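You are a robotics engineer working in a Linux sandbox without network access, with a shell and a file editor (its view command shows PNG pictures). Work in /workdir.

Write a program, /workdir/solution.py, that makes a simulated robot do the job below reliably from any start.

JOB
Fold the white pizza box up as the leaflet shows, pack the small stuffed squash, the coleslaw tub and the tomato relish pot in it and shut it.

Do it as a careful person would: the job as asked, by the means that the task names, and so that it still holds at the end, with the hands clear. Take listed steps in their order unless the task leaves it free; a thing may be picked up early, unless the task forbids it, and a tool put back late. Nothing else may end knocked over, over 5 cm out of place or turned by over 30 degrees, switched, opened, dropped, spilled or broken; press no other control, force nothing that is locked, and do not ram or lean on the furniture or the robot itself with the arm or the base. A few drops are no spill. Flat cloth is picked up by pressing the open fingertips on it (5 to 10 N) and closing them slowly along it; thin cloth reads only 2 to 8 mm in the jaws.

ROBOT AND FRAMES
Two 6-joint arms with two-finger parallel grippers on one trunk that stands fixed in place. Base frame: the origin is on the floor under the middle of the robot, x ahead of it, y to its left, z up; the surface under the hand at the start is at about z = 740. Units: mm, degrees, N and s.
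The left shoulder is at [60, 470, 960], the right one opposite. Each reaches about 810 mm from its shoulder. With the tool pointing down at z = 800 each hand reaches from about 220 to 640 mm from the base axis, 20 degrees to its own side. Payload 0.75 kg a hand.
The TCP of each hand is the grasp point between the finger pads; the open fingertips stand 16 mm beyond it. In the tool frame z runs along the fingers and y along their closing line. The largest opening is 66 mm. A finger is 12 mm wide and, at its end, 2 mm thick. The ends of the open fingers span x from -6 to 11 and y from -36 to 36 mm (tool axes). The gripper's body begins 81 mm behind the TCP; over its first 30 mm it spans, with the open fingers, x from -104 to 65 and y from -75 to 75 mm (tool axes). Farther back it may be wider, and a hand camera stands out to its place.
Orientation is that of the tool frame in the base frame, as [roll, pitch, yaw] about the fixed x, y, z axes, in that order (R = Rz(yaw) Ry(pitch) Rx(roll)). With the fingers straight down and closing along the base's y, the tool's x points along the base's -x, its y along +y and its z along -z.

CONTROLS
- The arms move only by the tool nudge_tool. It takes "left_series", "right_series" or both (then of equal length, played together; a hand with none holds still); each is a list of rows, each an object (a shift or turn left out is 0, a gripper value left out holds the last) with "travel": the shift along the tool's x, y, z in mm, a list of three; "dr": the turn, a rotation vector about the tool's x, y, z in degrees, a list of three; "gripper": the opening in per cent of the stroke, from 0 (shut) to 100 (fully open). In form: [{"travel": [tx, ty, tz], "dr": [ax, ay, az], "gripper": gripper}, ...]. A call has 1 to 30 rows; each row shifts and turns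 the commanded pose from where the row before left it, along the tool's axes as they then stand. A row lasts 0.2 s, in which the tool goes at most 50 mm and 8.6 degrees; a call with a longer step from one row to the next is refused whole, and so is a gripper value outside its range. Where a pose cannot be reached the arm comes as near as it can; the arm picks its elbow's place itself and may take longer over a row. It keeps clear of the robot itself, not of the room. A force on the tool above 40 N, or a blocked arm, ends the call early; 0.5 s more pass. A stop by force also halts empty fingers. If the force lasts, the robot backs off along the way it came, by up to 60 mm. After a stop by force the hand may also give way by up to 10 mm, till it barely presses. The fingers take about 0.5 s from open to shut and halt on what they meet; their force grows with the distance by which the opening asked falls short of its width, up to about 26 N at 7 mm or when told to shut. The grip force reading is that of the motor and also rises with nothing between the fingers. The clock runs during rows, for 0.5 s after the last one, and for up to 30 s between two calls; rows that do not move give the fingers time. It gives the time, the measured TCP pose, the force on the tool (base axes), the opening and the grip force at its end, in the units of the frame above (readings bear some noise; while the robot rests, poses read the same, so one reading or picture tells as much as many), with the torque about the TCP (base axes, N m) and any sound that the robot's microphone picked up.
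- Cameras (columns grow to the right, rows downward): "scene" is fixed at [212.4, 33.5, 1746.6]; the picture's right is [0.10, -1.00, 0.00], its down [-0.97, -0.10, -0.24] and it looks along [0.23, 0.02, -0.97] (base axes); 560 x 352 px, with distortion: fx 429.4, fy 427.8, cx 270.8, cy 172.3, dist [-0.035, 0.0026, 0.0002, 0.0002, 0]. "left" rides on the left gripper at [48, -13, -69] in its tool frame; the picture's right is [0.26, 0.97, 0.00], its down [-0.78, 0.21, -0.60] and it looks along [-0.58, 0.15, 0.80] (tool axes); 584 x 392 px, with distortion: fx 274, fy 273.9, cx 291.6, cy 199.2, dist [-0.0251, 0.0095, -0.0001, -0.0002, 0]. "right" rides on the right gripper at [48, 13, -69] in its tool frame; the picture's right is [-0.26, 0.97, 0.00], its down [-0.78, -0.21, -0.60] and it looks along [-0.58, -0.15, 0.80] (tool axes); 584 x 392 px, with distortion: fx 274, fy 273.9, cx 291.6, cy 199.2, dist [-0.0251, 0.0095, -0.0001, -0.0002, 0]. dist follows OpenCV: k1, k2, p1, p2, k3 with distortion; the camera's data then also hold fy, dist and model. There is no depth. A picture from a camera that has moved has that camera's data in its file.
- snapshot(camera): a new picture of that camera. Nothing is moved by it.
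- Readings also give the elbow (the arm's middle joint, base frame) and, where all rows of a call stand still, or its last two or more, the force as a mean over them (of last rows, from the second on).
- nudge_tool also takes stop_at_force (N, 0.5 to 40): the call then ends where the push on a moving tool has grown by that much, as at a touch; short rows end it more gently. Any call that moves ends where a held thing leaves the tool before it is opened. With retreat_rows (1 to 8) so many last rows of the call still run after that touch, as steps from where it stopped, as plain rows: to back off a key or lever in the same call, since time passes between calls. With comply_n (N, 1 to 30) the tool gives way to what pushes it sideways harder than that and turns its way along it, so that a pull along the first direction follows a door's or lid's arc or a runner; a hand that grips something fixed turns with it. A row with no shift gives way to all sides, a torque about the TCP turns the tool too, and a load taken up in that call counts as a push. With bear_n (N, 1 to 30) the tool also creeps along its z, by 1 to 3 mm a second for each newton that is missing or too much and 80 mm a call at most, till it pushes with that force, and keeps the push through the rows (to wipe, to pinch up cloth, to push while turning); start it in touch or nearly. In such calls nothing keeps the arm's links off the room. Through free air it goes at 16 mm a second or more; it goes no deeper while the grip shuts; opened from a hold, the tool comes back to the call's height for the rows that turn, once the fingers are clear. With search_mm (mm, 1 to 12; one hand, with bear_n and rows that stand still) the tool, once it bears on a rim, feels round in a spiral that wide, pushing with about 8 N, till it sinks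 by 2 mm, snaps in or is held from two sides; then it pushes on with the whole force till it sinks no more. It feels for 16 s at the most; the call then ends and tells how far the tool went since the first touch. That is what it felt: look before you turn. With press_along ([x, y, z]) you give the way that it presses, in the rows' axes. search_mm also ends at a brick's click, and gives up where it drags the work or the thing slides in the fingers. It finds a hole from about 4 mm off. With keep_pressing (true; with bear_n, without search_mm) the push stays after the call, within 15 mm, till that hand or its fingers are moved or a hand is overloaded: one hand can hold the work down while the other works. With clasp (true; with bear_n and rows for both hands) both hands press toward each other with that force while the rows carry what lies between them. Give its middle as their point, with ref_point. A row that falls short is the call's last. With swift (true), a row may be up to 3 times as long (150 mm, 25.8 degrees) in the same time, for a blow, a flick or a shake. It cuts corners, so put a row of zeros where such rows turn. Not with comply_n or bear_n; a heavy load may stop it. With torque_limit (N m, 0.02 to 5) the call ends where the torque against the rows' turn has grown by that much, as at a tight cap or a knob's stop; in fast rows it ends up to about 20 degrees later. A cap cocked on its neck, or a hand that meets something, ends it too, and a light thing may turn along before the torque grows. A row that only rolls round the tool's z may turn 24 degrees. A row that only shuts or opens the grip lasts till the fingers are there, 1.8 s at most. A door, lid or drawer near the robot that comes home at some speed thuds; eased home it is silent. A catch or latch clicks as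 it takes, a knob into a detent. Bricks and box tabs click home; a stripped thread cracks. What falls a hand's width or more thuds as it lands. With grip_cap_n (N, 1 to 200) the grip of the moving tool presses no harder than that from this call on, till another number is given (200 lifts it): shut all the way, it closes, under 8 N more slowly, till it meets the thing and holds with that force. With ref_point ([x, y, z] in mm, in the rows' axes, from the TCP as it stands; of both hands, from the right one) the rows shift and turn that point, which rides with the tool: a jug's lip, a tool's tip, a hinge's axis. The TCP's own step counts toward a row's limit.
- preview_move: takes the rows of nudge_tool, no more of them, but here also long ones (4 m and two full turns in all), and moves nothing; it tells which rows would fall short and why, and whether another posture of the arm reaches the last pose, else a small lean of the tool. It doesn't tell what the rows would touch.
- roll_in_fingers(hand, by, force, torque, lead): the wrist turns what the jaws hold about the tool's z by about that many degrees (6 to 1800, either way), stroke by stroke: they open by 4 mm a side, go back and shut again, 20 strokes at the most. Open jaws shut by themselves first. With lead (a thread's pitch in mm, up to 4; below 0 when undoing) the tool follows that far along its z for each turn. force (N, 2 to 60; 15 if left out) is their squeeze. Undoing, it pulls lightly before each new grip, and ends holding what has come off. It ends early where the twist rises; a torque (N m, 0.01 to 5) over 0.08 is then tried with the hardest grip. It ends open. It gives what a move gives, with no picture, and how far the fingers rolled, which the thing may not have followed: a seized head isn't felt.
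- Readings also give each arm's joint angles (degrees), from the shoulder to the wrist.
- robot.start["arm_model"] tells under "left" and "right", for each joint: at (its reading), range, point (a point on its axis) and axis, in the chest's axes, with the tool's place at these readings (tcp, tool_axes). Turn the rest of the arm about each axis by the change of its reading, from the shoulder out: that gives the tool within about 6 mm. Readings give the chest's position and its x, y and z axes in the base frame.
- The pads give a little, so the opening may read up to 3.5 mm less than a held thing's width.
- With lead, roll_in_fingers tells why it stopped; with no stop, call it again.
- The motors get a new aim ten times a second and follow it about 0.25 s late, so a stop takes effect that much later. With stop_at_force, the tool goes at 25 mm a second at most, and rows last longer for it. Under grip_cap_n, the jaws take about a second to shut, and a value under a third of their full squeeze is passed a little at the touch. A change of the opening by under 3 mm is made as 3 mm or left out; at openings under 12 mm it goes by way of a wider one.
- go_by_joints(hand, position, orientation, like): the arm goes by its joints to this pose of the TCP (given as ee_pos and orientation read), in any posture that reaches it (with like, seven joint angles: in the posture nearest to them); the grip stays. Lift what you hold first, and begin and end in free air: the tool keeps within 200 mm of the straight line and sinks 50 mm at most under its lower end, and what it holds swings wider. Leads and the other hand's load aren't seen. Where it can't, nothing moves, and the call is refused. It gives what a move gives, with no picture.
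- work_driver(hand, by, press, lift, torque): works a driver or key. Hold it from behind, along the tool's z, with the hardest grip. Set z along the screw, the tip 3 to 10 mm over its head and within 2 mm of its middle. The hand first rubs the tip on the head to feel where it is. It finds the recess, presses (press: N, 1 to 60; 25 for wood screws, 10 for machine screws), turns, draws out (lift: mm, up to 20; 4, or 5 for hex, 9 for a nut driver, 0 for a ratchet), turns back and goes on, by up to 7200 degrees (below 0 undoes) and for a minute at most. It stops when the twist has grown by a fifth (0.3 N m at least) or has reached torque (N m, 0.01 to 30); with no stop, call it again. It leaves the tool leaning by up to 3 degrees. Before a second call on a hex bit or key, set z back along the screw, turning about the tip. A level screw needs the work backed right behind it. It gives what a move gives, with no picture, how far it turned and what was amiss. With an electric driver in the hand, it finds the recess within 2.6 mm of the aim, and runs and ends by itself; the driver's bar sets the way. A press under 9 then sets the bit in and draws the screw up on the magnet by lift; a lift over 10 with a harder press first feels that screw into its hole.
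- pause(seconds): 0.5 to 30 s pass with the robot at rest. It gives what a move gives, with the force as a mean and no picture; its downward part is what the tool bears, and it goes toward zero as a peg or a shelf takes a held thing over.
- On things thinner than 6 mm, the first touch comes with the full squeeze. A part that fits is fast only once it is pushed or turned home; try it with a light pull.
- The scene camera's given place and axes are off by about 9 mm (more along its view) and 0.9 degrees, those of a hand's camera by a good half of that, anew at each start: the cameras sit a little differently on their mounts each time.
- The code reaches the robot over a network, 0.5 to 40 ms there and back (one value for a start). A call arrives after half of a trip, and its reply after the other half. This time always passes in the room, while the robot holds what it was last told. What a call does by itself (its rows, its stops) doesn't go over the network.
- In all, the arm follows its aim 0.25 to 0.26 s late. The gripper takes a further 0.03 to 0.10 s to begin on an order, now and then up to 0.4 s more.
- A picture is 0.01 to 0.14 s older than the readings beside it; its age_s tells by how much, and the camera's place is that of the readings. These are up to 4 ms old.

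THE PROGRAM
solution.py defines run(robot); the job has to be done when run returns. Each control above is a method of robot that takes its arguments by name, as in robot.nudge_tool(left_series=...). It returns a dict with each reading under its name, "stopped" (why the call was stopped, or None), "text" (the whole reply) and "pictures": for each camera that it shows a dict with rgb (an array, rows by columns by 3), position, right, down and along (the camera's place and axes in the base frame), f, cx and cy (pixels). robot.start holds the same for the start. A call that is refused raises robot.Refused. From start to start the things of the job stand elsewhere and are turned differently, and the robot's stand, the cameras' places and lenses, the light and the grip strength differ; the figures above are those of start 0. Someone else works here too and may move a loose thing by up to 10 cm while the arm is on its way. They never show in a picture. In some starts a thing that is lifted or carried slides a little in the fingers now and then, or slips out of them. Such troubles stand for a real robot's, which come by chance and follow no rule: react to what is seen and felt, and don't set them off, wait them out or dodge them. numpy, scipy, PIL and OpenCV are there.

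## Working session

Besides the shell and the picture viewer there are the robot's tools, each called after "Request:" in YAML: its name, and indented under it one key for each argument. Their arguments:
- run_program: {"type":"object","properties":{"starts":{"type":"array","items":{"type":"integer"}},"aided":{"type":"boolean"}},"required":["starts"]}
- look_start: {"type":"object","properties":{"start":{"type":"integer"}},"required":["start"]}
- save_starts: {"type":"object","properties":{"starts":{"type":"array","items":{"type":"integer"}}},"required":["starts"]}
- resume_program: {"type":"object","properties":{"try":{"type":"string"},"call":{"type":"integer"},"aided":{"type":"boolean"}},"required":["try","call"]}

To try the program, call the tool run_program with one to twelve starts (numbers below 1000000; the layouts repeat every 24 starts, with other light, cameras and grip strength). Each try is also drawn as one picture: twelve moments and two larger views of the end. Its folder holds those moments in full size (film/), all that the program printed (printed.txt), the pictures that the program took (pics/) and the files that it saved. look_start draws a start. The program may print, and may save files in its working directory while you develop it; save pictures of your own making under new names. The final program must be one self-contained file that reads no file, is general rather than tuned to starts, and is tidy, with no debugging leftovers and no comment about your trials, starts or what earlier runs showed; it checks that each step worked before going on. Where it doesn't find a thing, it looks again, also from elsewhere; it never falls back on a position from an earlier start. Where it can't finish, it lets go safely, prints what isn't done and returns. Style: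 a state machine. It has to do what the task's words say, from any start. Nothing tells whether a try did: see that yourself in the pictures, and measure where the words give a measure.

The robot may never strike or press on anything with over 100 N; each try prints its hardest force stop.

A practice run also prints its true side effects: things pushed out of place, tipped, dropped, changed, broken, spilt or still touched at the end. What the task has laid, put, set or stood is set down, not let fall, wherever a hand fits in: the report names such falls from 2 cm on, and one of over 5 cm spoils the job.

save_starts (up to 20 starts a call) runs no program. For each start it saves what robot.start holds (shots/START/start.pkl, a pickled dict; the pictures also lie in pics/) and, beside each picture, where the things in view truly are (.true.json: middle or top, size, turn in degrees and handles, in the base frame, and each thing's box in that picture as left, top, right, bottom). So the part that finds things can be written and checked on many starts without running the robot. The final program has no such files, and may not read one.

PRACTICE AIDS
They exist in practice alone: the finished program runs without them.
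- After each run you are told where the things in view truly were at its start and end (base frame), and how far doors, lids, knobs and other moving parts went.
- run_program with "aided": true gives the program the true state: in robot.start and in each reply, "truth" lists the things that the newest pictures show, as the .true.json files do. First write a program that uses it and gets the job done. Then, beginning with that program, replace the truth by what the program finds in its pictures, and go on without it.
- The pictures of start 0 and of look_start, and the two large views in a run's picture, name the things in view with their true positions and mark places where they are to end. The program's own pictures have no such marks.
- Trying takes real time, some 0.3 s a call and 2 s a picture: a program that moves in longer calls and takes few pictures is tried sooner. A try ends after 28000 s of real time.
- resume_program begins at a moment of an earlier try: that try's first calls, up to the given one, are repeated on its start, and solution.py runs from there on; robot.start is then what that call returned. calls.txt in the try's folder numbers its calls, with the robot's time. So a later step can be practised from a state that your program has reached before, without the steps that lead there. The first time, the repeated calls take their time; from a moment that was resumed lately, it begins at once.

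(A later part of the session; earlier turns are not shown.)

```bash
cd /workdir; python3 sum.py 092 31 26 16 | sed 's/.*ROLL/ROLL/' | cut -c1-1100
```

```text
ROLL|205 wt 1 1|222 wt 16|236 wt 16 16 26|251 wt 26 26 40|265 wt 40 73|281  FRONT|281 fw 14|297 fw 28|312  FRONT|312 fw ? nfe=77[est 56] 48  FRONT|333 Loc nfe=77[est 56]  FRONT|345  FRONT|345 fw ? 51  FRONT|366 Loc  FRONT|379  FRONT|379 fw ? Sh 51  FRONT|399 Loc Sh  FRONT|412  FRONT|412 fw ? 50  FRONT|432 Loc Sh  FRONT|444  FRONT|444 fw ? Sh S40 ffe=81[est 91] 51  FRONT|463 Loc ffe=81[est 91] Sh  FRONT|475  FRONT|475 >S388,-274,5 ? fw 50  FRONT|506 Loc  FRONT|518  FRONT|518 fw ? 50  FRONT|538 Loc ?  FRONT|553  FRONT|553 fw ? 50  FRONT|573 Loc Sh  FRONT|585  FRONT|585 >S383,-260,3 ? fw ? Sh 50  FRONT|613 Loc  FRONT|626  FRONT|626 fw ? 50  FRONT|645 Loc Sh  FRONT|657  FRONT|657 fw ? Sh 50  FRONT|676 Loc Sh  FRONT|690  FRONT|690 >S363,-283,9 fw ? 50  FRONT|718 Loc Sh  FRONT|730  FRONT|730 fw ffe=81[est 91] ? ffe=81[est 91] 50  FRONT|750 Loc ffe=81[est 91] Sh  FRONT|762  FRONT|762 fw ? 51  FRONT|782 Loc Sh  FRONT|794  FRONT|794 >S387,-277,7 fw 50  FRONT|823 Loc  FRONT|836  FRONT|836 fw ? Sh 50  FRONT|855 Loc Sh "the job got no further than 'raise front" 
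  END call 867 t 1767 cpu 115 ns=86 fs=86 nfe=82 ffe=82 nbe=67 fbe=67 fw=42 wt=59 iw=9
ROLL|185 >S394,-225,6 wt 17|208 wt 17 28|222 wt 28 76 76|241  FRONT|241 fw 16|257 fw 18|272 fw ? 24|287  FRONT|287 fw ? 27  FRONT|308  FRONT|308 fw ? 50  FRONT|329 Loc Sh Sh ERR(-1.7,-17.8,0.4) nfe=90[est 80]  FRONT|360  FRONT|360 fw nfe=90[est 80] 90[est 76] ? ns=89[est 78] 83[est 74]  FRONT|381 Loc ? fw=34[est 47]  FRONT|397  FRONT|397 fw 34[est 41] 34[est 41] 53[est 59]  FRONT|417 Loc ERR(-2.1,10.0,-0.0) wt=55[est 83] ERR(-0.4,9.4,-0.3) wt=65[est 102]  FRONT|429  FRONT|429 >S389,-230,11 wt=65[est 101] fw wt=65[est 101] ? 53[est 59]  FRONT|457 Loc ERR(-5.2,11.7,0.4) wt=56[est 81] ERR(-1.4,10.3,-1.0) wt=63[est 101]  FRONT|470  FRONT|470 fw wt=63[est 99] ERR(-4.2,9.8,-0.1) 50[est 58]  FRONT|490 Loc ? wt=56[est 79] ? wt=65[est 81]  FRONT|511  FRONT|511 fw nfe=82[est 96] ? nfe=85[est 96] 53[est 58]  FRONT|530 Loc nfe=85[est 96]  FRONT|542  FRONT|542 >S376,-236,18 wt=62[est 102] ? wt=62[est 100] fw 36[est 41] 36[est 41] 53 wt=55[est 74]  FRONT|573 Loc wt=55[est 79] ? fw=35[est 48]  FRONT|590  FRONT|590 fw 35[est 44] ? S42 52 wt=56[est 94]  FRONT|604 Loc ? wt=56[est 98] ERR(-1.3,10.0,-0.
  END call 852 t 1758 cpu 169 ns=85 fs=85 nfe=78 ffe=78 nbe=66 fbe=65 fw=34 wt=62 iw=57
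ROLL|194 wt 16 16|210 wt 26|224 wt 26 43|238 wt 43 81 81|255  FRONT|255 fw 16|270 fw 30|283  FRONT|283 fw 49  FRONT|303 Loc  FRONT|315  FRONT|315 fw Sh 51  FRONT|335 Loc  FRONT|347  FRONT|347 fw Sh 51  FRONT|366 Loc  FRONT|378  FRONT|378 fw 51  FRONT|397 Loc S48 S46 S52 S48 S45 S49 S44 S45  FRONT|421  FRONT|421 fw ? 51  FRONT|441 Loc Sh ? <thud, thud> ? ? ? ? "the box is not to be seen"|461 >S364,-243,-0 ? ? ? ? ? "the box is not to be seen"|471 >S364,-243,-0 ? ? ? ? ? "the box is not to be seen"|481 >S364,-243,-0 ? ? ? ? ? "the box is not to be seen"|491 >S364,-243,-0 ? ? ? ? ? "the box is not to be seen"|501 >S364,-243,-0 ? ? ? ? ? "the box is not to be seen"|511 >S364,-243,-0 ? ? ? ? ? "the box is not to be seen" "the job got no further than 'lock front'" 
  END call 521 t 1088 cpu 195 ns=82 fs=83 nfe=75 ffe=76 nbe=66 fbe=67 fw=36 wt=60 iw=16
```

```bash
cd /workdir; python3 sum.py 092 1 8 9 11 18 27 28 29 37 | sed 's/ SURVEY.*ROLL/ ROLL/' | cut -c1-1300
```

```text
1  ROLL|196 >S424,-285,-2 wt 15|219 wt 15 26|233 wt 26 43|248 wt 43 80 80|266  FRONT|266 fw 16|282 fw 29|297  FRONT|297 fw 48  FRONT|318 Loc  FRONT|331  FRONT|331 fw ? Sh 50  FRONT|350 Loc  FRONT|362  FRONT|362 fw ? 51  FRONT|383 Loc  FRONT|395  FRONT|395 fw ? 51  FRONT|414 Loc Sh <click, click>  EARS|438 Sec|448 Sec|457  FLAPS|457 >S439,-67,4 fwg 21|481 fwg 47|497 fl 20|512 fl 62|526 fl 103|541 >S541,-73,-18 nw 19|564 nw 47|579  LID|579 >S401,-73,-8 Rai|630  PACK|630 re:.81(-1,1) co:.92(-2,-2) sq:.76(-5,-2) Pac re:.93(0,-5)|645 Pac co:.84(5,-6)|658 sq:.73(-2,-8)|669 Pac sq:.85(2,-6)|682  LID|684 >S418,-124,-58 Cla S40 "the lid would not come down"|721 Cla ? ? ? ? nbe=85[est 101] 35 nw=50[est 36] "the box was not where it had been"|733 >S419,-121,-56 nbe=85[est 101] 35 nw=50[est 36] 35 nw=50[est 36] Cla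 nbe=85[est 100] 35 nw=50[est 36] 82 ?|774  LID|774 Pre nbe=90[est 101] 92|784  HANDS|784 "PRINT The box is folded, packed and shut" 
  END call 785 t 1381 cpu 94 ns=91 fs=92 nfe=90 ffe=90 nbe=90 fbe=90 fw=90 wt=77 iw=102 bw=90 l=92 nw=88 fwg=88 fl=103
8  ROLL|203 >S340,-182,12 wt 15 15|229 wt 26|243 wt 26 42|257 wt 42 79 79|275  FRONT|275 fw 15|291 fw 30|306  FRONT|306 fw ? 42  FRONT|327 Loc  FRONT|341  FRONT|341 fw ? 51  FRONT|362 Loc  FRONT|374  FRONT|374 fw ? Sh 51  FRONT|392 Loc  FRONT|404  FRONT|404 fw ? 52  FRONT|424 Loc  FRONT|447  FRONT|447 fw ? Sh 52  FRONT|466 Loc  FRONT|478  FRONT|478 >S431,-285,11 fw ? Sh 52  FRONT|504 Loc  FRONT|518  FRONT|518 fw ? Sh 52  FRONT|536 Loc  FRONT|549  FRONT|549 fw ? Sh 52  FRONT|566 Loc  FRONT|578  FRONT|578 fw ? 52  FRONT|598 Loc  FRONT|610  FRONT|610 >S422,-285,22 fw ? Sh 51  FRONT|637 Loc ?  FRONT|653  FRONT|653 fw ? 51  FRONT|673 Loc Sh <click, click>  EARS|697 Sec|707 Sec|717  FLAPS|717 >S397,-312,23 nw 19|741 nw 19 52|755 fwg 21|770 fwg 51|785 fl 22|801 fl 66|816 fl 103|832  LID|832 >S378,-113,3 Rai|883  PACK|883 re:.80(-2,-2) co:.99(-1,-4) sq:.83(-4,-2) >S352,-64,1 Pac!7 re:.67(2,-3)|907 Pac co:.57(0,2)|918 Pac sq:.92(-3,0)|930  LID|932 >S342,-148,-59 Cla 80 ?|972  LID|972 Pre 91|980  HANDS|980 "PRINT The box is folded, packed and shut" 
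  END call 981 t 1857 cpu 115 ns=90 fs=91 nfe=90 ffe=90 nbe=100 fbe=101 fw=89 wt=88 iw=91 bw=90 l=91 nw=88 fwg=88 fl=103
9  ROLL|190 >S406,-276,-5 wt 14 14|215 wt 26|229 wt 26 40|244 wt 40 76 76|263  FRONT|263 fw 15|279 fw 31|293  FRONT|293 fw 47  FRONT|314 Loc Sh <click, click>  EARS|340 Sec|350 Sec|359  FLAPS|359 fl 22|374 fl 62|390 fl 103|405 >S337,-431,25 ? nw 21|431 nw 21 51|445 >S483,-124,-44 fwg 22|468 fwg 46|483  LID|483 >S323,-146,-2 Rai bw=87[est 48]|533  PACK|533 re:.00(2,-0) co:.88(-75,4) sq:.83(6,-2) Pac sq:.73(-4,-1)|548 "the relish pot is out of reach"|549 re:.00(2,-0) "the relish pot is out of reach"|551 re:.00(2,-0) "the relish pot is out of reach"|552 re:.00(2,-0) "the relish pot is out of reach"|553 re:.00(2,-0) "the relish pot is out of reach"|554 re:.00(2,-0) "the relish pot is out of reach"|555 re:.00(2,-0) "the relish pot is out of reach"|556 re:.00(2,-0) "the relish pot is out of reach"|557 re:.00(2,-0) "the relish pot is out of reach" "the job got no further than 'pack'." 
  END call 558 t 909 cpu 53 ns=89 fs=90 nfe=90 ffe=90 nbe=98 fbe=99 fw=89 wt=84 iw=95 bw=48 l=31 nw=40 fwg=40 fl=104
11  ROLL|189 >S400,-226,5 wt 14 14|213 wt 23|227 wt 23 32|241 wt 32 78 78|259  FRONT|259 fw 16|274 fw 30|289  FRONT|289 fw ? nfe=74[est 55] 47  FRONT|309 Loc nfe=74[est 55] Sh Sh Sh <click, click>  EARS|334 Sec|343 Sec|352  FLAPS|352 fl 21|368 fl 67|383 fl 103|398 >S520,-81,-35 fwg 20|421 fwg 46|435 nw 20|450 nw 52|465  LID|465 >S417,-85,-6 Rai|514  PACK|514 re:.75(-8,6) co:.84(-9,8) sq:.80(-10,6) >S362,-44,-7 Pac re:.79(-6,5)|538 Pac co:.71(-2,6)|550 sq:.77(-8,6)|559 Pac sq:.98(-6,6)|572  LID|574 >S375,-85,-47 Cla 81 ?|613  LID|613 Pre 92|623  HANDS|623 "PRINT The box is folded, packed and shut" 
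  END call 624 t 1028 cpu 65 ns=91 fs=91 nfe=90 ffe=90 nbe=97 fbe=97 fw=90 wt=84 iw=95 bw=91 l=92 nw=88 fwg=88 fl=103
18  ROLL|174 >S412,-299,9 wt 15|197 wt 15 28|210 wt 28 78 78|227  FRONT|227 fw 16|241 fw ? 29|255  FRONT|255 fw ? 49  FRONT|275 Loc Sh <click, click>  EARS|302 Sec|311 Sec|320  FLAPS|320 fwg 21[est 14]|335 fwg 21[est 13] 21[est 15] 47|349 nw 20|364 nw 53|378 fl 22|392 fl 67|408 fl 103|424  LID|424 >S397,-140,-12 ? Rai wt=94[est 83]|477  PACK|477 re:.00(0,-2) co:.85(0,-2) sq:.83(-2,-2) Pac re:.88(0,-3) wt=95[est 83]|492 >S408,-168,-12 wt=95[est 83] Pac co:.95(1,-2) wt=95[est 83]|514 sq:.84(-2,-3)|526 Pac sq:.85(-2,-2) wt=95[est 83]|540  LID|542 >S395,-169,-62 wt=95[est 83] Cla wt=95[est 83] 80 ? wt=95[est 83] 80 ?|585  LID|585 Pre ERR(0.8,-15.2,0.2) wt=95[est 82] 93|595  HANDS|595 "PRINT The box is folded, packed and shut" 
  END call 596 t 1035 cpu 63 ns=91 fs=91 nfe=90 ffe=90 nbe=98 fbe=98 fw=90 wt=95 iw=84 bw=90 l=93 nw=88 fwg=88 fl=103
27  ROLL|210 >S416,-233,10 wt 14|234 wt 14 23|249 wt 23 30|264 wt 30 74 74|282  FRONT|282 fw 14|296 fw 22|310 fw ? 29|324  FRONT|324 fw 50  FRONT|345 Loc  FRONT|358  FRONT|358 fw ? Sh 51  FRONT|378 Loc  FRONT|390  FRONT|390 fw Sh 51  FRONT|408 Loc  FRONT|420  FRONT|420 >S448,-269,43 fw ? 51  FRONT|448 Loc  FRONT|460  FRONT|460 fw 51  FRONT|480 Loc Sh <click, click>  EARS|505 Sec|516 >S380,-230,34 Sec|535  FLAPS|535 fwg 1|549 fl 20|563 fl 64|577 fl 103|592 nw 8|606 nw 40|622 nw 53|637 >S457,-63,-25 fwg 20|665 fwg 43|681  LID|681 Rai nw=53[est 38]|724 "there is no room to work at the box"|725 "there is no room to work at the box"|725 "there is no room to work at the box"|725 "there is no room to work at the box"|725 "there is no room to work at the box"|725 "there is no room to work at the box"|725 "there is no room to work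 at the box"|725 "there is no room to work at the box"|725 "there is no room to work at the box" "the job got no further than 'raise lid'." 
  END call 725 t 1292 cpu 82 ns=89 fs=90 nfe=90 ffe=90 nbe=96 fbe=96 fw=89 wt=91 iw=89 bw=39 nw=53 fwg=50 fl=103
28  ROLL|206 >S383,-208,12 wt 16 16|231 wt 24|245 wt 24 34|259 wt 34 74 74|276  FRONT|276 fw 14|292 fw 30|307  FRONT|307 fw Sh nfe=76[est 56] 49  FRONT|327 Loc nfe=76[est 56] Sh Sh Sh <click, click>  EARS|352 Sec|361 Sec|370  FLAPS|370 >S447,-64,-9 fwg 20|394 fwg 51|409 nw 21|424 nw 53|438 fl 19|453 fl 65|468 fl 103|482  LID|482 Rai|522  PACK|522 re:.72(-2,0) co:.75(-4,2) sq:.80(-4,-1) Pac re:.87(-3,-3)|535 >S367,-21,40 Pac co:.93(-4,0)|555 Pac sq:.95(-8,1)|567  LID|569 >S385,-142,-60 Cla 81 ? 81 ?|611  LID|611 Pre ? 90|622  HANDS|622 "PRINT The box is folded, packed and shut" 
  END call 623 t 1045 cpu 67 ns=91 fs=91 nfe=90 ffe=90 nbe=99 fbe=97 fw=89 wt=85 iw=94 bw=90 l=90 nw=88 fwg=88 fl=103
29  ROLL|191 wt 14|207 wt 14 29|222 wt 29 74 74|240  FRONT|240 fw 15|254 fw 31|268  FRONT|268 fw ? 50  FRONT|288 Loc  FRONT|300  FRONT|300 fw Sh 50  FRONT|319 Loc Sh <click, click>  EARS|344 Sec|353 Sec|362  FLAPS|362 nw 20|378 nw 51|393 fwg 21[est 8] 21[est 11]|410 fwg 21[est 10] 21[est 13] 53|425 >S330,-141,1 fl 21|449 fl 64|464 fl 103|478  LID|478 Rai bw=87[est 48]|519  PACK|519 re:.79(6,-3) co:.80(4,-4) sq:.81(4,-4) Pac!13 re:.85(4,-5)|534 Pac co:.79(8,-4)|546 Pac sq:.80(2,-6)|557  LID|559 >S347,-166,-61 Cla 82 ?|597  LID|597 Pre 90|605  HANDS|605 "PRINT The box is folded, packed and shut" 
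  END call 606 t 1060 cpu 69 ns=91 fs=91 nfe=90 ffe=90 nbe=97 fbe=97 fw=90 wt=84 iw=95 bw=91 l=90 nw=88 fwg=88 fl=103
37  ROLL|187 wt Sh 13|202 wt 13 24|217 wt 24 36|232 wt 36 74 74|249  FRONT|249 fw 14|265 fw 25|279  FRONT|279 fw 48  FRONT|300 >S361,-233,2 Loc Sh Sh <click, click>  EARS|335 Sec|344 Sec|353  FLAPS|353 fl 22|368 fl 64|382 fl ? 103|397 >S360,-262,42 nw 19|421 nw ? 48|436 fwg 20|451 fwg 44|467  LID|467 >S352,-129,1 Rai|518  PACK|518 re:.92(0,-2) co:.75(0,-2) sq:.82(5,-2) >S370,10,-1 Pac re:.43(-61,106) "the relish pot is not where it was"|533 re:.36(301,25) re:.43(77,11) re:.46(282,22) re:.41(106,213) re:.33(-14,-318) re:.42(50,-318) "some of the food is not to be seen"|545 re:.92(0,-2) Pac re:.69(1,-2)|559 Pac co:.85(1,-1)|570 Pac sq:.83(1,-4)|582  LID|584 >S416,-150,-61 Cla bw=91[est 81] 80[est 92] ?|623  LID|623 Pre bw=91[est 80] 80[est 91] ERR(0.8,-14.2,-0.2) 90|631  HANDS|631 "PRINT The box is folded, packed and shut" 
  END call 632 t 1038 cpu 68 ns=90 fs=90 nfe=90 ffe=90 nbe=101 fbe=100 fw=89 wt=86 iw=93 bw=91 l=90 nw=88 fwg=88 fl=103
```

```bash
cd /workdir; cat seg.sh; for a in "092_start9 314 328" "092_start1 318 331" "092_start1 414 428" "092_start29 288 300" "092_start29 319 332" "092_start16 333 345"; do echo "## $a"; ./seg.sh $a 190 | grep -v LOOK; done
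```

```text
#!/bin/bash
# seg.sh RUN_startK from_call to_call
awk -v a=$2 -v b=$3 '/^== /{n=$4} /^   [0-9]+ /{n=$1} n>=a && n<=b' runs/$1/out.txt | sed 's/<carry_out//; s/carry_out/co/g' | cut -c1-${4:-230}
## 092_start9 314 328
== lock_front call 314 t 483 cpu 28 angles ns=78 fs=77 nfe=72 ffe=76 nbe=67 fbe=66 fw=48 wt=60
 STEP Lock {'x': -10, 'finger': 1} margin 51 at [415.1 -280.7] -6 cpu 0.0
   315 travel:429<approach r e [-3.4 -0.5 -4.0] tip [-14.0 131.5 113.8] F [-3.1 -3.1 -0.2] op 65.9/0 box 417,-282 -5
   317 home_in:407<push_up r e [4.0 0.2 1.9] tip [-5.4 124.7 78.0] F [1.1 0.0 1.4] op 65.9/0 box 417,-282 -5
   318 home_in:411<push_up r e [-1.4 -0.2 -4.1] tip [-10.4 124.2 72.4] F [3.6 4.6 -0.9] op 65.9/0 box 417,-282 -5
   319 push_up:1683 r e [-2.8 -0.6 0.5] tip [-11.9 69.1 60.6] F [3.7 5.2 1.7] op 65.6/0 nfe=101 ffe=102 fw=70 wt=89 iw=2 box 414,-307 -5
   320 push_up:1685 r e [-2.6 -2.9 -1.7] tip [-12.5 49.8 51.4] F [4.3 4.6 2.8] op 65.6/0 ns=88 fs=88 nfe=126 ffe=126 fw=88 box 414,-313 -5
   321 push_up:1686 r e [-3.6 -7.7 -4.6] tip [-13.1 46.0 47.8] F [1.8 3.3 4.7] op 65.6/0 ns=92 fs=92 nfe=120 ffe=121 fw=90 wt=91 box 413,-316 -5
   322 free_ears:1699 r e [-0.8 -4.8 -2.0] tip [-13.4 45.1 47.4] F [2.3 3.7 2.3] op 46.2/4 ns=90 nfe=90 ffe=119 fw=88 iw=5 box 415,-327 -5
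   323 free_ears:1703 r e [1.5 -7.1 -1.1] tip [-12.8 54.8 46.9] F [-4.2 -3.4 15.2] op 38.6/0 ffe=89 nbe=68 fw=83 wt=95 iw=8 box 416,-332 -5
   324 free_ears:1705 r e [1.9 -6.6 0.5] tip [-11.4 86.0 49.8] F [-3.1 6.6 20.0] op 39.4/2 fw=91 iw=1 box 416,-334 -5
   325 free_ears:1706 r e [2.2 -6.0 0.7] tip [-11.5 85.7 49.9] F [-4.3 5.0 20.4] op 35.6/1 box 416,-337 -5
   326 free_ears:1709 r e [1.8 -7.7 0.3] tip [-12.4 86.9 49.5] F [0.1 1.5 10.4] op 35.9/1 iw=3 box 416,-340 -5
   327 roll_over:1717 r e [0.9 -10.1 -6.5] tip [-13.5 49.7 34.6] F [-0.2 -1.5 5.5] op 47.5/0 wt=99 iw=17 box 415,-348 -4
   328 roll_over:1724 r e [-1.6 -1.3 -6.6] tip [-14.7 46.5 28.3] F [3.4 2.7 3.5] op 42.4/6 iw=22 box 414,-348 -4
## 092_start1 318 331
== lock_front call 318 t 498 cpu 29 angles ns=76 fs=75 nfe=71 ffe=76 nbe=69 fbe=67 fw=48 wt=64
 STEP Lock {'x': -10, 'finger': 1} margin 57 at [437.4 -305.4] -3 cpu 0.0
   319 travel:429<approach r e [-3.0 -0.5 1.4] tip [-13.8 125.5 118.2] F [-2.4 -1.7 -0.1] op 66.0/0 box 439,-305 -3
   321 home_in:407<push_up r e [1.0 -2.5 0.4] tip [-10.7 115.6 76.5] F [0.7 0.2 1.0] op 66.0/0 box 439,-305 -3
   322 home_in:411<push_up r e [-1.3 0.5 -2.4] tip [-12.9 118.6 73.5] F [1.1 1.0 1.9] op 66.0/0 box 439,-305 -3
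   323 push_up:1683 r e [-0.1 -0.4 -2.2] tip [-12.9 58.7 58.0] F [3.1 4.1 0.8] op 66.0/0 ns=81 fs=80 nfe=110 ffe=113 fw=77 wt=89 iw=2 box 439,-326 -3
   324 push_up:1685 r e [0.3 -2.9 -4.6] tip [-13.0 41.1 48.7] F [3.3 4.2 2.4] op 66.0/0 ns=91 fs=92 nfe=90 ffe=126 fw=90 wt=90 box 439,-334 -3
   325 push_up:1686 r e [0.2 -1.2 -3.8] tip [-13.0 42.0 48.3] F [3.2 6.9 13.1] op 65.5/0 box 439,-335 -3
   326 free_ears:1699 r e [-0.3 -9.3 -2.2] tip [-13.7 40.0 48.0] F [3.0 4.2 5.0] op 47.5/3 iw=4 box 437,-350 -4
   327 free_ears:1703 r e [1.2 -12.0 0.1] tip [-13.0 50.3 48.5] F [-3.4 -2.2 18.7] op 40.1/0 ffe=121 fw=88 wt=92 box 438,-355 -3
   328 free_ears:1705 r e [-1.0 -24.3 -11.2] tip [-12.3 88.3 39.0] F [-2.6 2.5 9.9] op 39.8/0 box 433,-381 -4
   329 free_ears:1706 r e [-1.5 -24.2 -12.9] tip [-12.0 88.4 37.1] F [-2.4 1.2 7.7] op 37.9/4 box 432,-384 -4
   330 withdraw:1301<give_up r e [2.9 -7.4 -0.5] tip [-15.5 95.4 114.6] F [-0.5 -0.1 -3.3] op 66.0/0 ns=87 fs=86 nfe=85 ffe=84 fw=50 wt=81 iw=2 box 437,-392 -5
== raise_front call 331 t 524 cpu 31 angles ns=89 fs=85 nfe=80 ffe=80 nbe=69 fbe=67 fw=53 wt=76 iw=4
== set_front call 331 t 524 cpu 31 angles ns=89 fs=85 nfe=80 ffe=80 nbe=69 fbe=67 fw=53 wt=76 iw=4
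 STEP WallStroke {'crease': 'fw', 'finger': 1, 'middle': array([-10.0, 86.6, 2.8])} margin 56 at [432.9 -391.5] -5 cpu 0.0
## 092_start1 414 428
== lock_front call 414 t 728 cpu 39 angles ns=83 fs=83 nfe=89 ffe=79 nbe=74 fbe=66 fw=52 wt=64 iw=3
 STEP Lock {'x': -10, 'finger': 1} margin 71 at [411.3 -615.3] -6 cpu 0.0
   415 travel:429<approach r e [1.2 -0.9 -0.7] tip [-12.6 117.3 115.6] F [0.2 0.4 2.4] op 65.8/0 box 415,-615 -6
   417 home_in:407<push_up r e [0.1 -1.1 -0.8] tip [-16.0 110.8 75.3] F [0.1 0.9 1.4] op 65.8/0 box 415,-615 -6
   418 push_up:1683 r e [-0.1 -1.6 -3.5] tip [-14.7 57.6 56.8] F [2.9 1.0 2.4] op 65.8/0 fs=85 nfe=100 ffe=101 fw=71 wt=91 iw=8 box 412,-642 -5
   419 push_up:1685 r e [-2.9 -3.4 -5.2] tip [-16.2 46.1 47.9] F [-0.4 1.0 4.2] op 65.8/0 ns=90 fs=90 nfe=98 fw=79 wt=95 box 409,-655 -5
   420 push_up:1686 r e [-2.8 -1.9 -5.3] tip [-16.0 45.8 46.5] F [1.9 1.6 7.5] op 65.5/0 wt=93 iw=12 box 409,-655 -5
   421 free_ears:1699 r e [-4.5 -7.0 -2.6] tip [-15.1 47.1 45.8] F [-0.6 0.9 1.2] op 48.7/3 nfe=89 ffe=89 iw=14 box 404,-671 -5
   422 free_ears:1703 r e [-3.7 -7.1 -1.5] tip [-13.6 52.3 44.9] F [4.4 -1.9 2.9] op 41.8/0 wt=90 iw=19 box 404,-668 -5
   423 free_ears:1705 r e [-6.2 -12.8 -0.5] tip [-13.1 84.5 48.9] F [2.6 5.1 11.2] op 42.0/1 fw=90 iw=10 box 401,-674 -6
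   424 free_ears:1706 r e [-8.4 -15.3 0.3] tip [-13.7 87.6 49.5] F [1.0 0.9 8.1] op 37.2/0 fw=88 wt=88 box 398,-684 -6
   425 free_ears:1709 r e [-6.9 -11.5 -0.0] tip [-12.9 91.7 49.3] F [-7.4 1.3 10.7] op 37.7/1 fw=83 wt=92 iw=17 box 398,-684 -6
   426 roll_over:1717 r e [-0.4 -7.0 -0.0] tip [-13.0 52.9 40.0] F [0.3 -2.2 4.9] op 49.7/0 wt=89 iw=25 box 403,-690 -6
   427 roll_over:1724 r e [0.1 0.3 -3.5] tip [-12.8 53.2 30.2] F [-2.7 1.5 5.2] op 42.0/0 fw=88 wt=97 iw=29 box 404,-688 -6
   428 roll_over:1724 r e [0.5 -2.1 -3.5] tip [-13.2 52.2 25.1] F [-3.9 -0.0 6.3] op 37.2/0 iw=35 box 405,-686 -6
  STOP stopped in row 2 (right hand): the held thing left the tool; the commanded pose is now the measured one
## 092_start29 288 300
== lock_front call 288 t 437 cpu 27 angles ns=78 fs=77 nfe=73 ffe=79 nbe=68 fbe=69 fw=51 wt=60
 STEP Lock {'x': -10, 'finger': 1} margin 59 at [384.9 -222.7] 12 cpu 0.0
   289 travel:429<approach r e [-2.6 -0.9 -1.3] tip [-10.8 122.5 117.7] F [-3.3 -4.1 0.0] op 65.9/0 box 383,-219 12
   291 home_in:407<push_up r e [2.0 -0.8 0.7] tip [-7.5 115.1 79.0] F [0.5 0.8 1.1] op 65.9/0 box 383,-219 12
   292 push_up:1683 r e [-0.4 -1.5 -1.5] tip [-9.8 55.2 58.9] F [4.1 3.4 1.3] op 65.9/0 ns=81 fs=81 nfe=107 ffe=108 fw=78 wt=86 iw=2 box 388,-239 13
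   293 push_up:1685 r e [0.1 -5.4 -3.1] tip [-10.1 40.6 50.4] F [3.9 3.7 0.7] op 65.9/0 ns=89 fs=89 nfe=115 ffe=116 fw=89 wt=88 box 391,-251 13
   294 push_up:1686 r e [-1.6 -9.8 -6.1] tip [-11.3 38.2 46.4] F [1.3 1.2 3.1] op 65.9/0 nfe=92 ffe=89 fw=87 wt=94 iw=4 box 391,-255 13
   295 free_ears:1699 r e [-1.0 -7.3 -6.2] tip [-9.8 80.1 40.5] F [3.7 2.8 -1.8] op 31.2/1 ns=86 fs=86 nfe=84 ffe=84 fw=50 wt=65 iw=-1 box 401,-303 13 z745 t2
   296 free_ears:1703 r e [-3.8 -5.0 -5.6] tip [-11.7 85.0 40.8] F [-0.3 1.2 -1.8] op 24.3/1 fw=46 wt=79 iw=2 box 401,-306 13
   297 free_ears:1705 r e [-2.0 -25.1 -13.4] tip [-12.5 121.8 35.0] F [-3.4 -1.0 0.9] op 24.3/1 fs=85 nfe=79 ffe=78 fw=35 wt=73 box 411,-347 12
   298 free_ears:1706 r e [-1.8 -25.3 -13.6] tip [-12.0 124.3 34.8] F [-3.3 -1.5 0.9] op 19.8/1 ns=85 wt=64 iw=-2 box 412,-354 12
   299 withdraw:1301<give_up r e [4.3 -1.2 5.1] tip [-6.4 134.3 120.0] F [-1.1 0.0 -2.1] op 65.7/0 fs=83 fw=38 wt=59 box 410,-341 12
== raise_front call 300 t 460 cpu 28 angles ns=86 fs=83 nfe=80 ffe=76 nbe=69 fbe=69 fw=38 wt=57
== set_front call 300 t 460 cpu 28 angles ns=86 fs=83 nfe=80 ffe=76 nbe=69 fbe=69 fw=38 wt=57
 STEP WallStroke {'crease': 'fw', 'finger': 1, 'middle': array([-10.0, 86.6, 2.8])} margin 68 at [410.7 -345.9] 12 cpu 0.0
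## 092_start29 319 332
== lock_front call 319 t 507 cpu 29 angles ns=78 fs=81 nfe=80 ffe=81 nbe=69 fbe=69 fw=51 wt=62
 STEP Lock {'x': -10, 'finger': 1} margin 63 at [413.3 -346.9] 11 cpu 0.0
   320 travel:429<approach r e [-2.5 0.0 -0.6] tip [-11.2 120.8 117.6] F [-2.0 -0.5 -0.2] op 65.7/0 box 412,-343 11
   322 home_in:407<push_up r e [-0.4 -1.3 -0.5] tip [-10.7 112.6 77.3] F [0.1 0.3 2.2] op 65.7/0 box 412,-343 11
   323 push_up:1683 r e [-0.1 -2.6 -0.8] tip [-11.8 56.2 59.3] F [3.3 2.5 0.2] op 65.5/0 nfe=100 ffe=100 fw=75 wt=88 iw=2 box 418,-367 11
   324 push_up:1685 r e [-2.0 -6.7 -2.9] tip [-11.9 41.2 50.4] F [3.5 1.9 0.7] op 65.5/0 ns=89 fs=89 nfe=103 fw=85 wt=92 box 419,-379 12
   325 push_up:1686 r e [-4.7 -8.3 -5.3] tip [-13.3 40.4 47.0] F [2.4 1.5 4.1] op 65.5/0 nfe=93 ffe=89 fw=83 wt=96 iw=5 box 418,-382 12
   326 free_ears:1699 r e [-1.8 -5.9 -2.4] tip [-12.8 44.8 46.1] F [2.2 1.1 -1.5] op 45.4/3 nfe=89 iw=8 box 424,-398 12
   327 free_ears:1703 r e [-0.4 -7.0 0.6] tip [-12.0 52.4 47.5] F [-5.0 -1.2 5.9] op 38.6/0 box 425,-400 12
   328 free_ears:1705 r e [-3.3 -14.9 -3.5] tip [-11.2 83.2 47.9] F [-6.7 2.7 17.6] op 38.4/0 fw=90 wt=79 iw=2 box 423,-411 11
   329 free_ears:1706 r e [-2.8 -12.9 -3.1] tip [-11.4 83.1 48.2] F [-5.2 3.6 18.3] op 34.0/0 wt=75 box 424,-413 11
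   330 free_ears:1709 r e [-1.2 -12.2 -1.8] tip [-10.8 83.2 49.4] F [2.6 0.2 3.2] op 34.6/0 wt=96 iw=4 box 425,-412 11
   331 roll_over:1717 r e [-2.0 -5.3 -3.4] tip [-12.0 45.8 37.5] F [-3.9 -1.4 6.1] op 46.4/1 wt=98 iw=13 box 425,-414 11
   332 roll_over:1724 r e [-0.4 2.3 -1.0] tip [-10.3 46.6 34.3] F [0.3 -0.3 7.4] op 39.1/0 iw=18 box 425,-412 11
## 092_start16 333 345
== lock_front call 333 t 520 cpu 35 angles ns=78 fs=77 nfe=56 ffe=76 nbe=68 fbe=66 fw=49 wt=61
 STEP Lock {'x': -10, 'finger': 1} margin 38 at [328.5 -174.5] 6 cpu 0.0
   334 travel:429<approach r e [-5.2 0.7 -0.6] tip [-15.3 129.5 117.1] F [-2.2 -3.5 -0.1] op 66.0/0 box 331,-174 7
   336 home_in:407<push_up r e [1.0 -0.2 2.2] tip [-8.6 120.6 78.4] F [1.2 1.6 2.1] op 66.0/0 box 331,-174 7
   337 push_up:1683 r e [1.1 2.4 -0.9] tip [-10.2 62.4 59.2] F [1.0 5.8 2.8] op 66.0/0 ns=80 fs=80 nfe=108 ffe=109 fw=76 wt=87 iw=2 box 334,-193 7
   338 push_up:1685 r e [3.9 -1.3 -2.6] tip [-11.5 45.9 50.6] F [2.8 5.4 2.7] op 66.0/0 ns=90 fs=90 nfe=122 ffe=124 fw=91 box 338,-203 6
   339 push_up:1686 r e [3.6 -2.0 -2.6] tip [-11.7 44.4 49.4] F [-0.7 3.6 8.6] op 65.6/0 iw=4 box 338,-204 6
   340 free_ears:1699 r e [0.4 -7.5 -2.7] tip [-11.4 44.3 48.3] F [2.4 5.2 3.8] op 44.9/3 ns=91 fs=92 nfe=90 ffe=120 wt=90 iw=5 box 336,-218 6
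   341 free_ears:1703 r e [2.6 -8.5 -0.6] tip [-10.3 53.0 48.9] F [-2.4 -1.0 16.3] op 38.1/0 ffe=117 fw=89 box 338,-221 7
   342 free_ears:1705 r e [1.4 -20.0 -10.6] tip [-10.5 89.6 39.8] F [-1.7 3.8 12.2] op 38.1/0 box 339,-243 6
   343 free_ears:1706 r e [1.2 -19.9 -11.9] tip [-10.6 88.2 38.3] F [-1.7 1.5 10.4] op 35.4/5 box 339,-245 6
   344 withdraw:1301<give_up r e [3.4 -4.0 -2.1] tip [-13.1 98.8 113.0] F [0.3 0.1 -1.7] op 65.6/0 ns=87 fs=87 nfe=85 ffe=85 fw=51 wt=74 iw=2 box 342,-250 5
== raise_front call 345 t 545 cpu 36 angles ns=89 fs=86 nfe=80 ffe=80 nbe=68 fbe=66 fw=53 wt=71
== set_front call 345 t 545 cpu 36 angles ns=89 fs=86 nfe=80 ffe=80 nbe=68 fbe=66 fw=53 wt=71
 STEP WallStroke {'crease': 'fw', 'finger': 1, 'middle': array([15.0, 86.6, 2.8])} margin 42 at [338.1 -248.4] 5 cpu 0.0
```

```bash
cd /workdir; for a in "092_start31 403 421" "092_start26 335 360" "092_start8 430 447" ; do echo "## $a"; ./seg.sh $a 170 | grep -v "LOOK\|^==\|STEP" | sed 's/; the commanded.*//'; done
```

```text
## 092_start31 403 421
   403 push_up:1685 r e [-2.4 -0.7 -1.5] tip [-6.1 40.8 51.3] F [-0.8 1.0 2.1] op 66.0/0 ns=89 fs=89 nfe=106 ffe=105 fw=80 wt=95 box 347,-628 -1
   404 push_up:1686 r e [-4.3 -0.7 -4.8] tip [-6.0 40.0 46.9] F [1.9 1.6 9.7] op 66.0/0 ns=91 fs=91 nfe=101 ffe=99 iw=9 box 346,-629 0
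   405 free_ears:1699 r e [0.0 -3.8 -0.5] tip [-4.7 46.9 47.7] F [-1.1 1.2 0.9] op 44.6/4 nfe=89 ffe=89 box 347,-646 -1
   406 free_ears:1703 r e [-1.4 -2.9 1.8] tip [-4.8 56.1 48.4] F [3.4 -0.7 4.4] op 37.8/0 iw=7 box 345,-648 -2
   407 free_ears:1705 r e [-10.1 -11.2 -3.7] tip [-3.6 97.2 47.7] F [2.3 0.6 -1.2] op 37.8/0 ns=88 fw=72 iw=2 box 337,-665 -1
   408 free_ears:1706 r e [-10.3 -10.9 -3.1] tip [-4.1 96.4 48.3] F [1.1 0.4 0.6] op 33.8/0 ns=87 fs=88 nfe=87 ffe=88 fw=66 box 337,-668 -1
   409 free_ears:1709 r e [-3.8 -11.3 4.3] tip [-5.2 94.6 55.6] F [-9.5 -0.1 21.7] op 33.5/0 ns=90 fs=90 nfe=88 iw=13 box 343,-667 -2
   410 roll_over:1717 r e [1.7 -2.1 3.8] tip [-5.3 61.1 50.8] F [-2.5 -1.0 18.0] op 45.9/0 iw=15 box 348,-669 -2
  STOP stopped in row 3 (right hand): the force on the tool passed its limit at 48 N (the readings are from after the
   411 roll_over:1724 r e [0.0 0.0 0.0] tip [-5.3 61.1 49.4] F [-0.5 -0.0 6.8] op 42.2/0 fw=68 wt=83 iw=30 box 349,-670 -2
  STOP stopped in row 5 (right hand): the force on the tool passed its limit at 46 N (the readings are from after the
   412 roll_over:1724 r e [0.0 0.0 0.0] tip [-6.2 60.3 48.6] F [-1.8 0.1 9.8] op 47.4/0 ffe=89 wt=80 iw=34 box 350,-674 -2
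  STOP stopped in row 5 (right hand): the force on the tool passed its limit at 52 N (the readings are from after the
   413 roll_over:1724 r e [0.0 0.0 0.0] tip [-5.4 60.0 48.4] F [-1.4 2.6 10.4] op 47.4/0 wt=77 iw=37 box 351,-676 -2
  STOP stopped in row 5 (right hand): the force on the tool passed its limit at 48 N (the readings are from after the
   414 roll_over:1724 r e [0.0 0.0 0.0] tip [-4.5 62.5 48.4] F [-1.6 1.5 8.8] op 44.6/4 wt=79 iw=35 box 351,-679 -2
  STOP stopped in row 5 (right hand): the force on the tool passed its limit at 45 N (the readings are from after the
   415 roll_over:1724 r e [0.0 0.0 0.0] tip [-5.2 63.2 48.6] F [-1.6 2.2 9.5] op 45.0/0 fw=70 iw=34 box 353,-682 -2
  STOP stopped in row 5 (right hand): the force on the tool passed its limit at 49 N (the readings are from after the
   416 roll_over:1724 r e [0.0 0.0 0.0] tip [-4.5 63.5 48.7] F [-1.6 2.4 9.3] op 43.7/0 iw=36 box 354,-682 -2
  STOP stopped in row 4 (right hand): the force on the tool passed its limit at 44 N (the readings are from after the
   417 seat:1731 r e [0.0 0.0 0.0] tip [-4.6 75.9 49.6] F [0.4 -0.7 3.1] op 0.0/0 wt=86 iw=25 box 358,-676 -3
  STOP stopped in row 5 (right hand): the force on the tool passed its limit at 45 N (the readings are from after the
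   418 seat:1734 r e [0.0 0.0 0.0] tip [-4.5 75.8 49.5] F [-1.8 0.6 5.3] op 0.0/0 box 358,-676 -3
   419 co:1647<step r e [7.4 7.9 3.3] tip [-6.6 135.1 52.7] F [-0.8 6.6 13.0] op 64.5/0 box 353,-724 -2
   420 withdraw:1301 r e [0.0 -0.9 -0.1] tip [-8.5 130.9 109.9] F [-0.5 0.3 -2.5] op 65.4/0 ns=85 fs=87 nfe=84 ffe=85 fw=52 wt=82 iw=23 box 350,-728 -1
## 092_start26 335 360
   335 push_up:1685 r e [-0.3 1.6 -4.2] tip [-13.9 47.8 49.0] F [3.9 5.6 3.1] op 65.9/0 ns=92 fs=92 nfe=124 ffe=124 fw=92 box 420,-285 7
   336 push_up:1686 r e [-0.6 3.2 -3.5] tip [-13.9 47.7 48.5] F [3.2 6.5 11.4] op 65.3/0 box 420,-285 7
   337 free_ears:1699 r e [-1.9 -8.2 -1.7] tip [-14.8 47.0 48.4] F [1.2 3.2 6.4] op 45.4/5 iw=5 box 421,-299 7
   338 free_ears:1703 r e [-0.4 -10.4 -0.1] tip [-14.3 54.6 48.5] F [-4.0 -1.1 21.7] op 38.1/0 fs=89 nfe=120 ffe=90 fw=90 box 422,-302 7
   339 free_ears:1705 r e [-1.4 -7.7 -0.6] tip [-13.2 90.6 49.8] F [-3.4 7.9 24.2] op 39.2/2 ns=90 nfe=90 wt=79 iw=2 box 422,-310 7
   340 free_ears:1706 r e [-0.2 -10.9 -0.7] tip [-12.4 90.9 49.5] F [-3.2 5.8 24.6] op 34.6/0 wt=78 box 423,-318 7
   341 free_ears:1709 r e [-0.4 -11.5 -0.5] tip [-12.5 90.5 49.7] F [2.2 2.6 13.3] op 35.1/2 wt=96 iw=5 box 423,-318 7
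   342 roll_over:1717 r e [-3.3 -15.0 -11.8] tip [-16.2 45.5 29.7] F [-2.0 -1.7 3.9] op 47.0/0 wt=99 iw=20 box 423,-323 7
   343 roll_over:1724 r e [-5.6 -3.5 -10.6] tip [-16.4 48.5 24.8] F [3.1 3.3 2.7] op 42.7/4 iw=28 box 423,-336 7
  STOP stopped in row 2 (right hand): the held thing left the tool
   344 roll_over:1724 r e [0.0 0.0 0.0] tip [-15.4 55.6 22.9] F [-0.9 -0.9 2.4] op 36.5/1 iw=37 box 423,-340 7
   345 roll_over:1724 r e [-6.5 -3.1 -8.2] tip [-16.4 61.6 17.9] F [3.2 0.5 4.9] op 30.5/4 iw=48 box 423,-340 7
  STOP stopped in row 2 (right hand): the held thing left the tool
   346 roll_over:1724 r e [0.0 0.0 0.0] tip [-16.5 67.4 15.5] F [-2.5 -0.5 2.0] op 24.3/4 iw=58 box 422,-341 7
   347 roll_over:1724 r e [-5.8 -4.3 -4.6] tip [-15.7 67.5 15.2] F [-4.2 -2.4 13.8] op 23.5/16 box 423,-340 7
   348 roll_over:1724 r e [-4.3 -5.7 -3.1] tip [-15.3 68.1 14.8] F [-3.3 -2.4 9.9] op 23.5/21 box 424,-339 7
   349 seat:1731 r e [-0.8 -3.6 -1.7] tip [-16.2 91.7 18.7] F [-2.7 -0.4 -0.4] op 23.5/22 iw=60 box 427,-337 6 z742 t1
   350 seat:1731 r e [0.2 1.4 2.2] tip [-16.6 93.3 22.5] F [1.1 1.1 3.6] op 20.5/22 wt=96 iw=63 box 428,-335 6
   351 seat:1731 r e [1.6 2.3 5.0] tip [-16.1 93.5 25.3] F [2.0 0.6 6.4] op 18.6/22 wt=91 iw=71 box 429,-335 6
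   352 seat:1731 r e [1.8 2.4 3.4] tip [-15.8 93.1 23.6] F [2.4 2.6 5.0] op 17.8/22 wt=86 iw=79 box 429,-335 6
   353 seat:1731 r e [0.6 1.8 2.9] tip [-16.0 92.6 23.0] F [1.1 1.1 3.9] op 16.2/22 wt=80 iw=88 box 428,-336 6
   354 seat:1731 r e [0.8 1.1 1.6] tip [-16.5 91.5 21.4] F [2.9 1.7 1.5] op 11.3/22 wt=69 iw=106 box 429,-338 6
   355 seat:1734 r e [1.2 1.5 7.8] tip [-16.0 92.2 20.8] F [-8.4 -4.3 21.9] op 9.7/18 iw=108 box 429,-339 6
   356 co:1647<step r e [-0.8 -0.1 -1.9] tip [-18.3 95.8 18.8] F [2.8 1.5 -1.8] op 29.7/0 box 429,-339 6
   357 withdraw:1301 r e [-0.4 -1.8 -2.3] tip [-17.8 94.3 107.6] F [4.0 0.4 -1.1] op 65.9/0 box 429,-339 6
   359 travel:429<find r e [0.8 1.4 0.9] tip [-105.1 -123.8 170.9] F [4.6 -0.2 -0.3] op 65.9/0 box 429,-339 6
## 092_start8 430 447
   430 push_up:1686 r e [-6.1 -2.8 -4.5] tip [-15.8 49.9 47.4] F [0.8 0.7 1.8] op 65.8/0 box 411,-534 12
   431 free_ears:1699 r e [-3.1 -5.3 -3.8] tip [-14.8 67.3 45.4] F [-1.2 0.0 0.3] op 48.8/4 fw=57 box 419,-564 12
   432 free_ears:1703 r e [-3.7 -3.8 -4.1] tip [-17.0 73.9 43.3] F [4.1 -2.2 -1.9] op 41.8/0 ffe=85 fw=52 box 419,-561 11
   433 free_ears:1705 r e [-9.1 -14.8 -5.4] tip [-16.7 116.1 42.6] F [3.3 0.1 -0.9] op 41.8/0 ns=86 fs=86 ffe=82 fw=44 wt=90 box 420,-579 12
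   434 free_ears:1706 r e [-8.5 -14.1 -3.3] tip [-16.0 114.7 44.6] F [0.9 0.6 0.9] op 37.8/1 wt=87 box 420,-581 12
   435 free_ears:1709 r e [-5.5 -8.7 -3.7] tip [-13.8 121.0 44.0] F [-3.3 1.5 0.1] op 37.8/0 fw=42 wt=80 box 421,-582 12
   436 roll_over:1717 r e [-0.3 -3.4 0.2] tip [-10.6 80.2 35.1] F [2.4 -0.8 -1.8] op 49.7/0 box 421,-582 12
   437 roll_over:1724 r e [0.4 0.6 1.6] tip [-9.0 82.8 35.2] F [-2.6 1.4 1.1] op 41.8/0 box 421,-584 12
   438 roll_over:1724 r e [-0.2 -0.8 -0.7] tip [-9.6 89.8 27.7] F [-2.7 1.0 0.9] op 37.8/0 ffe=80 fw=40 box 422,-589 12
   439 roll_over:1724 r e [-0.8 -0.3 -0.4] tip [-10.8 96.0 23.5] F [-3.1 0.1 1.4] op 31.9/0 box 423,-590 12
   440 roll_over:1724 r e [-0.5 -0.5 0.2] tip [-9.9 102.7 20.2] F [-3.2 0.4 1.1] op 26.0/0 wt=78 box 423,-592 12
   441 roll_over:1724 r e [3.4 -1.2 2.9] tip [-6.3 108.3 20.1] F [-1.7 0.5 2.7] op 19.8/0 wt=73 iw=7 box 424,-593 12
   442 roll_over:1724 r e [4.7 -2.9 4.4] tip [-4.8 111.3 19.6] F [-4.7 0.8 4.3] op 16.3/8 ns=84 fs=84 wt=71 box 424,-593 12
   443 seat:1731 r e [9.2 -6.7 11.5] tip [-5.7 115.3 31.2] F [-0.2 -1.8 5.3] op 8.8/33 ns=82 fs=82 ffe=83 fw=58 wt=49 iw=4 box 425,-589 10
   444 seat:1734 r e [11.3 -5.2 17.0] tip [-4.4 116.9 29.8] F [-7.6 0.3 25.8] op 8.8/33 fw=56 box 426,-589 10
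   445 co:1647<step r e [6.7 -2.7 7.9] tip [-8.8 120.3 37.5] F [-1.8 1.7 -3.7] op 30.4/0 ffe=81 fw=51 wt=64 iw=5 box 426,-591 10
   446 withdraw:1301 r e [2.9 -3.2 7.4] tip [-12.4 119.7 117.2] F [-3.9 0.9 -0.6] op 66.0/0 box 426,-591 10
```

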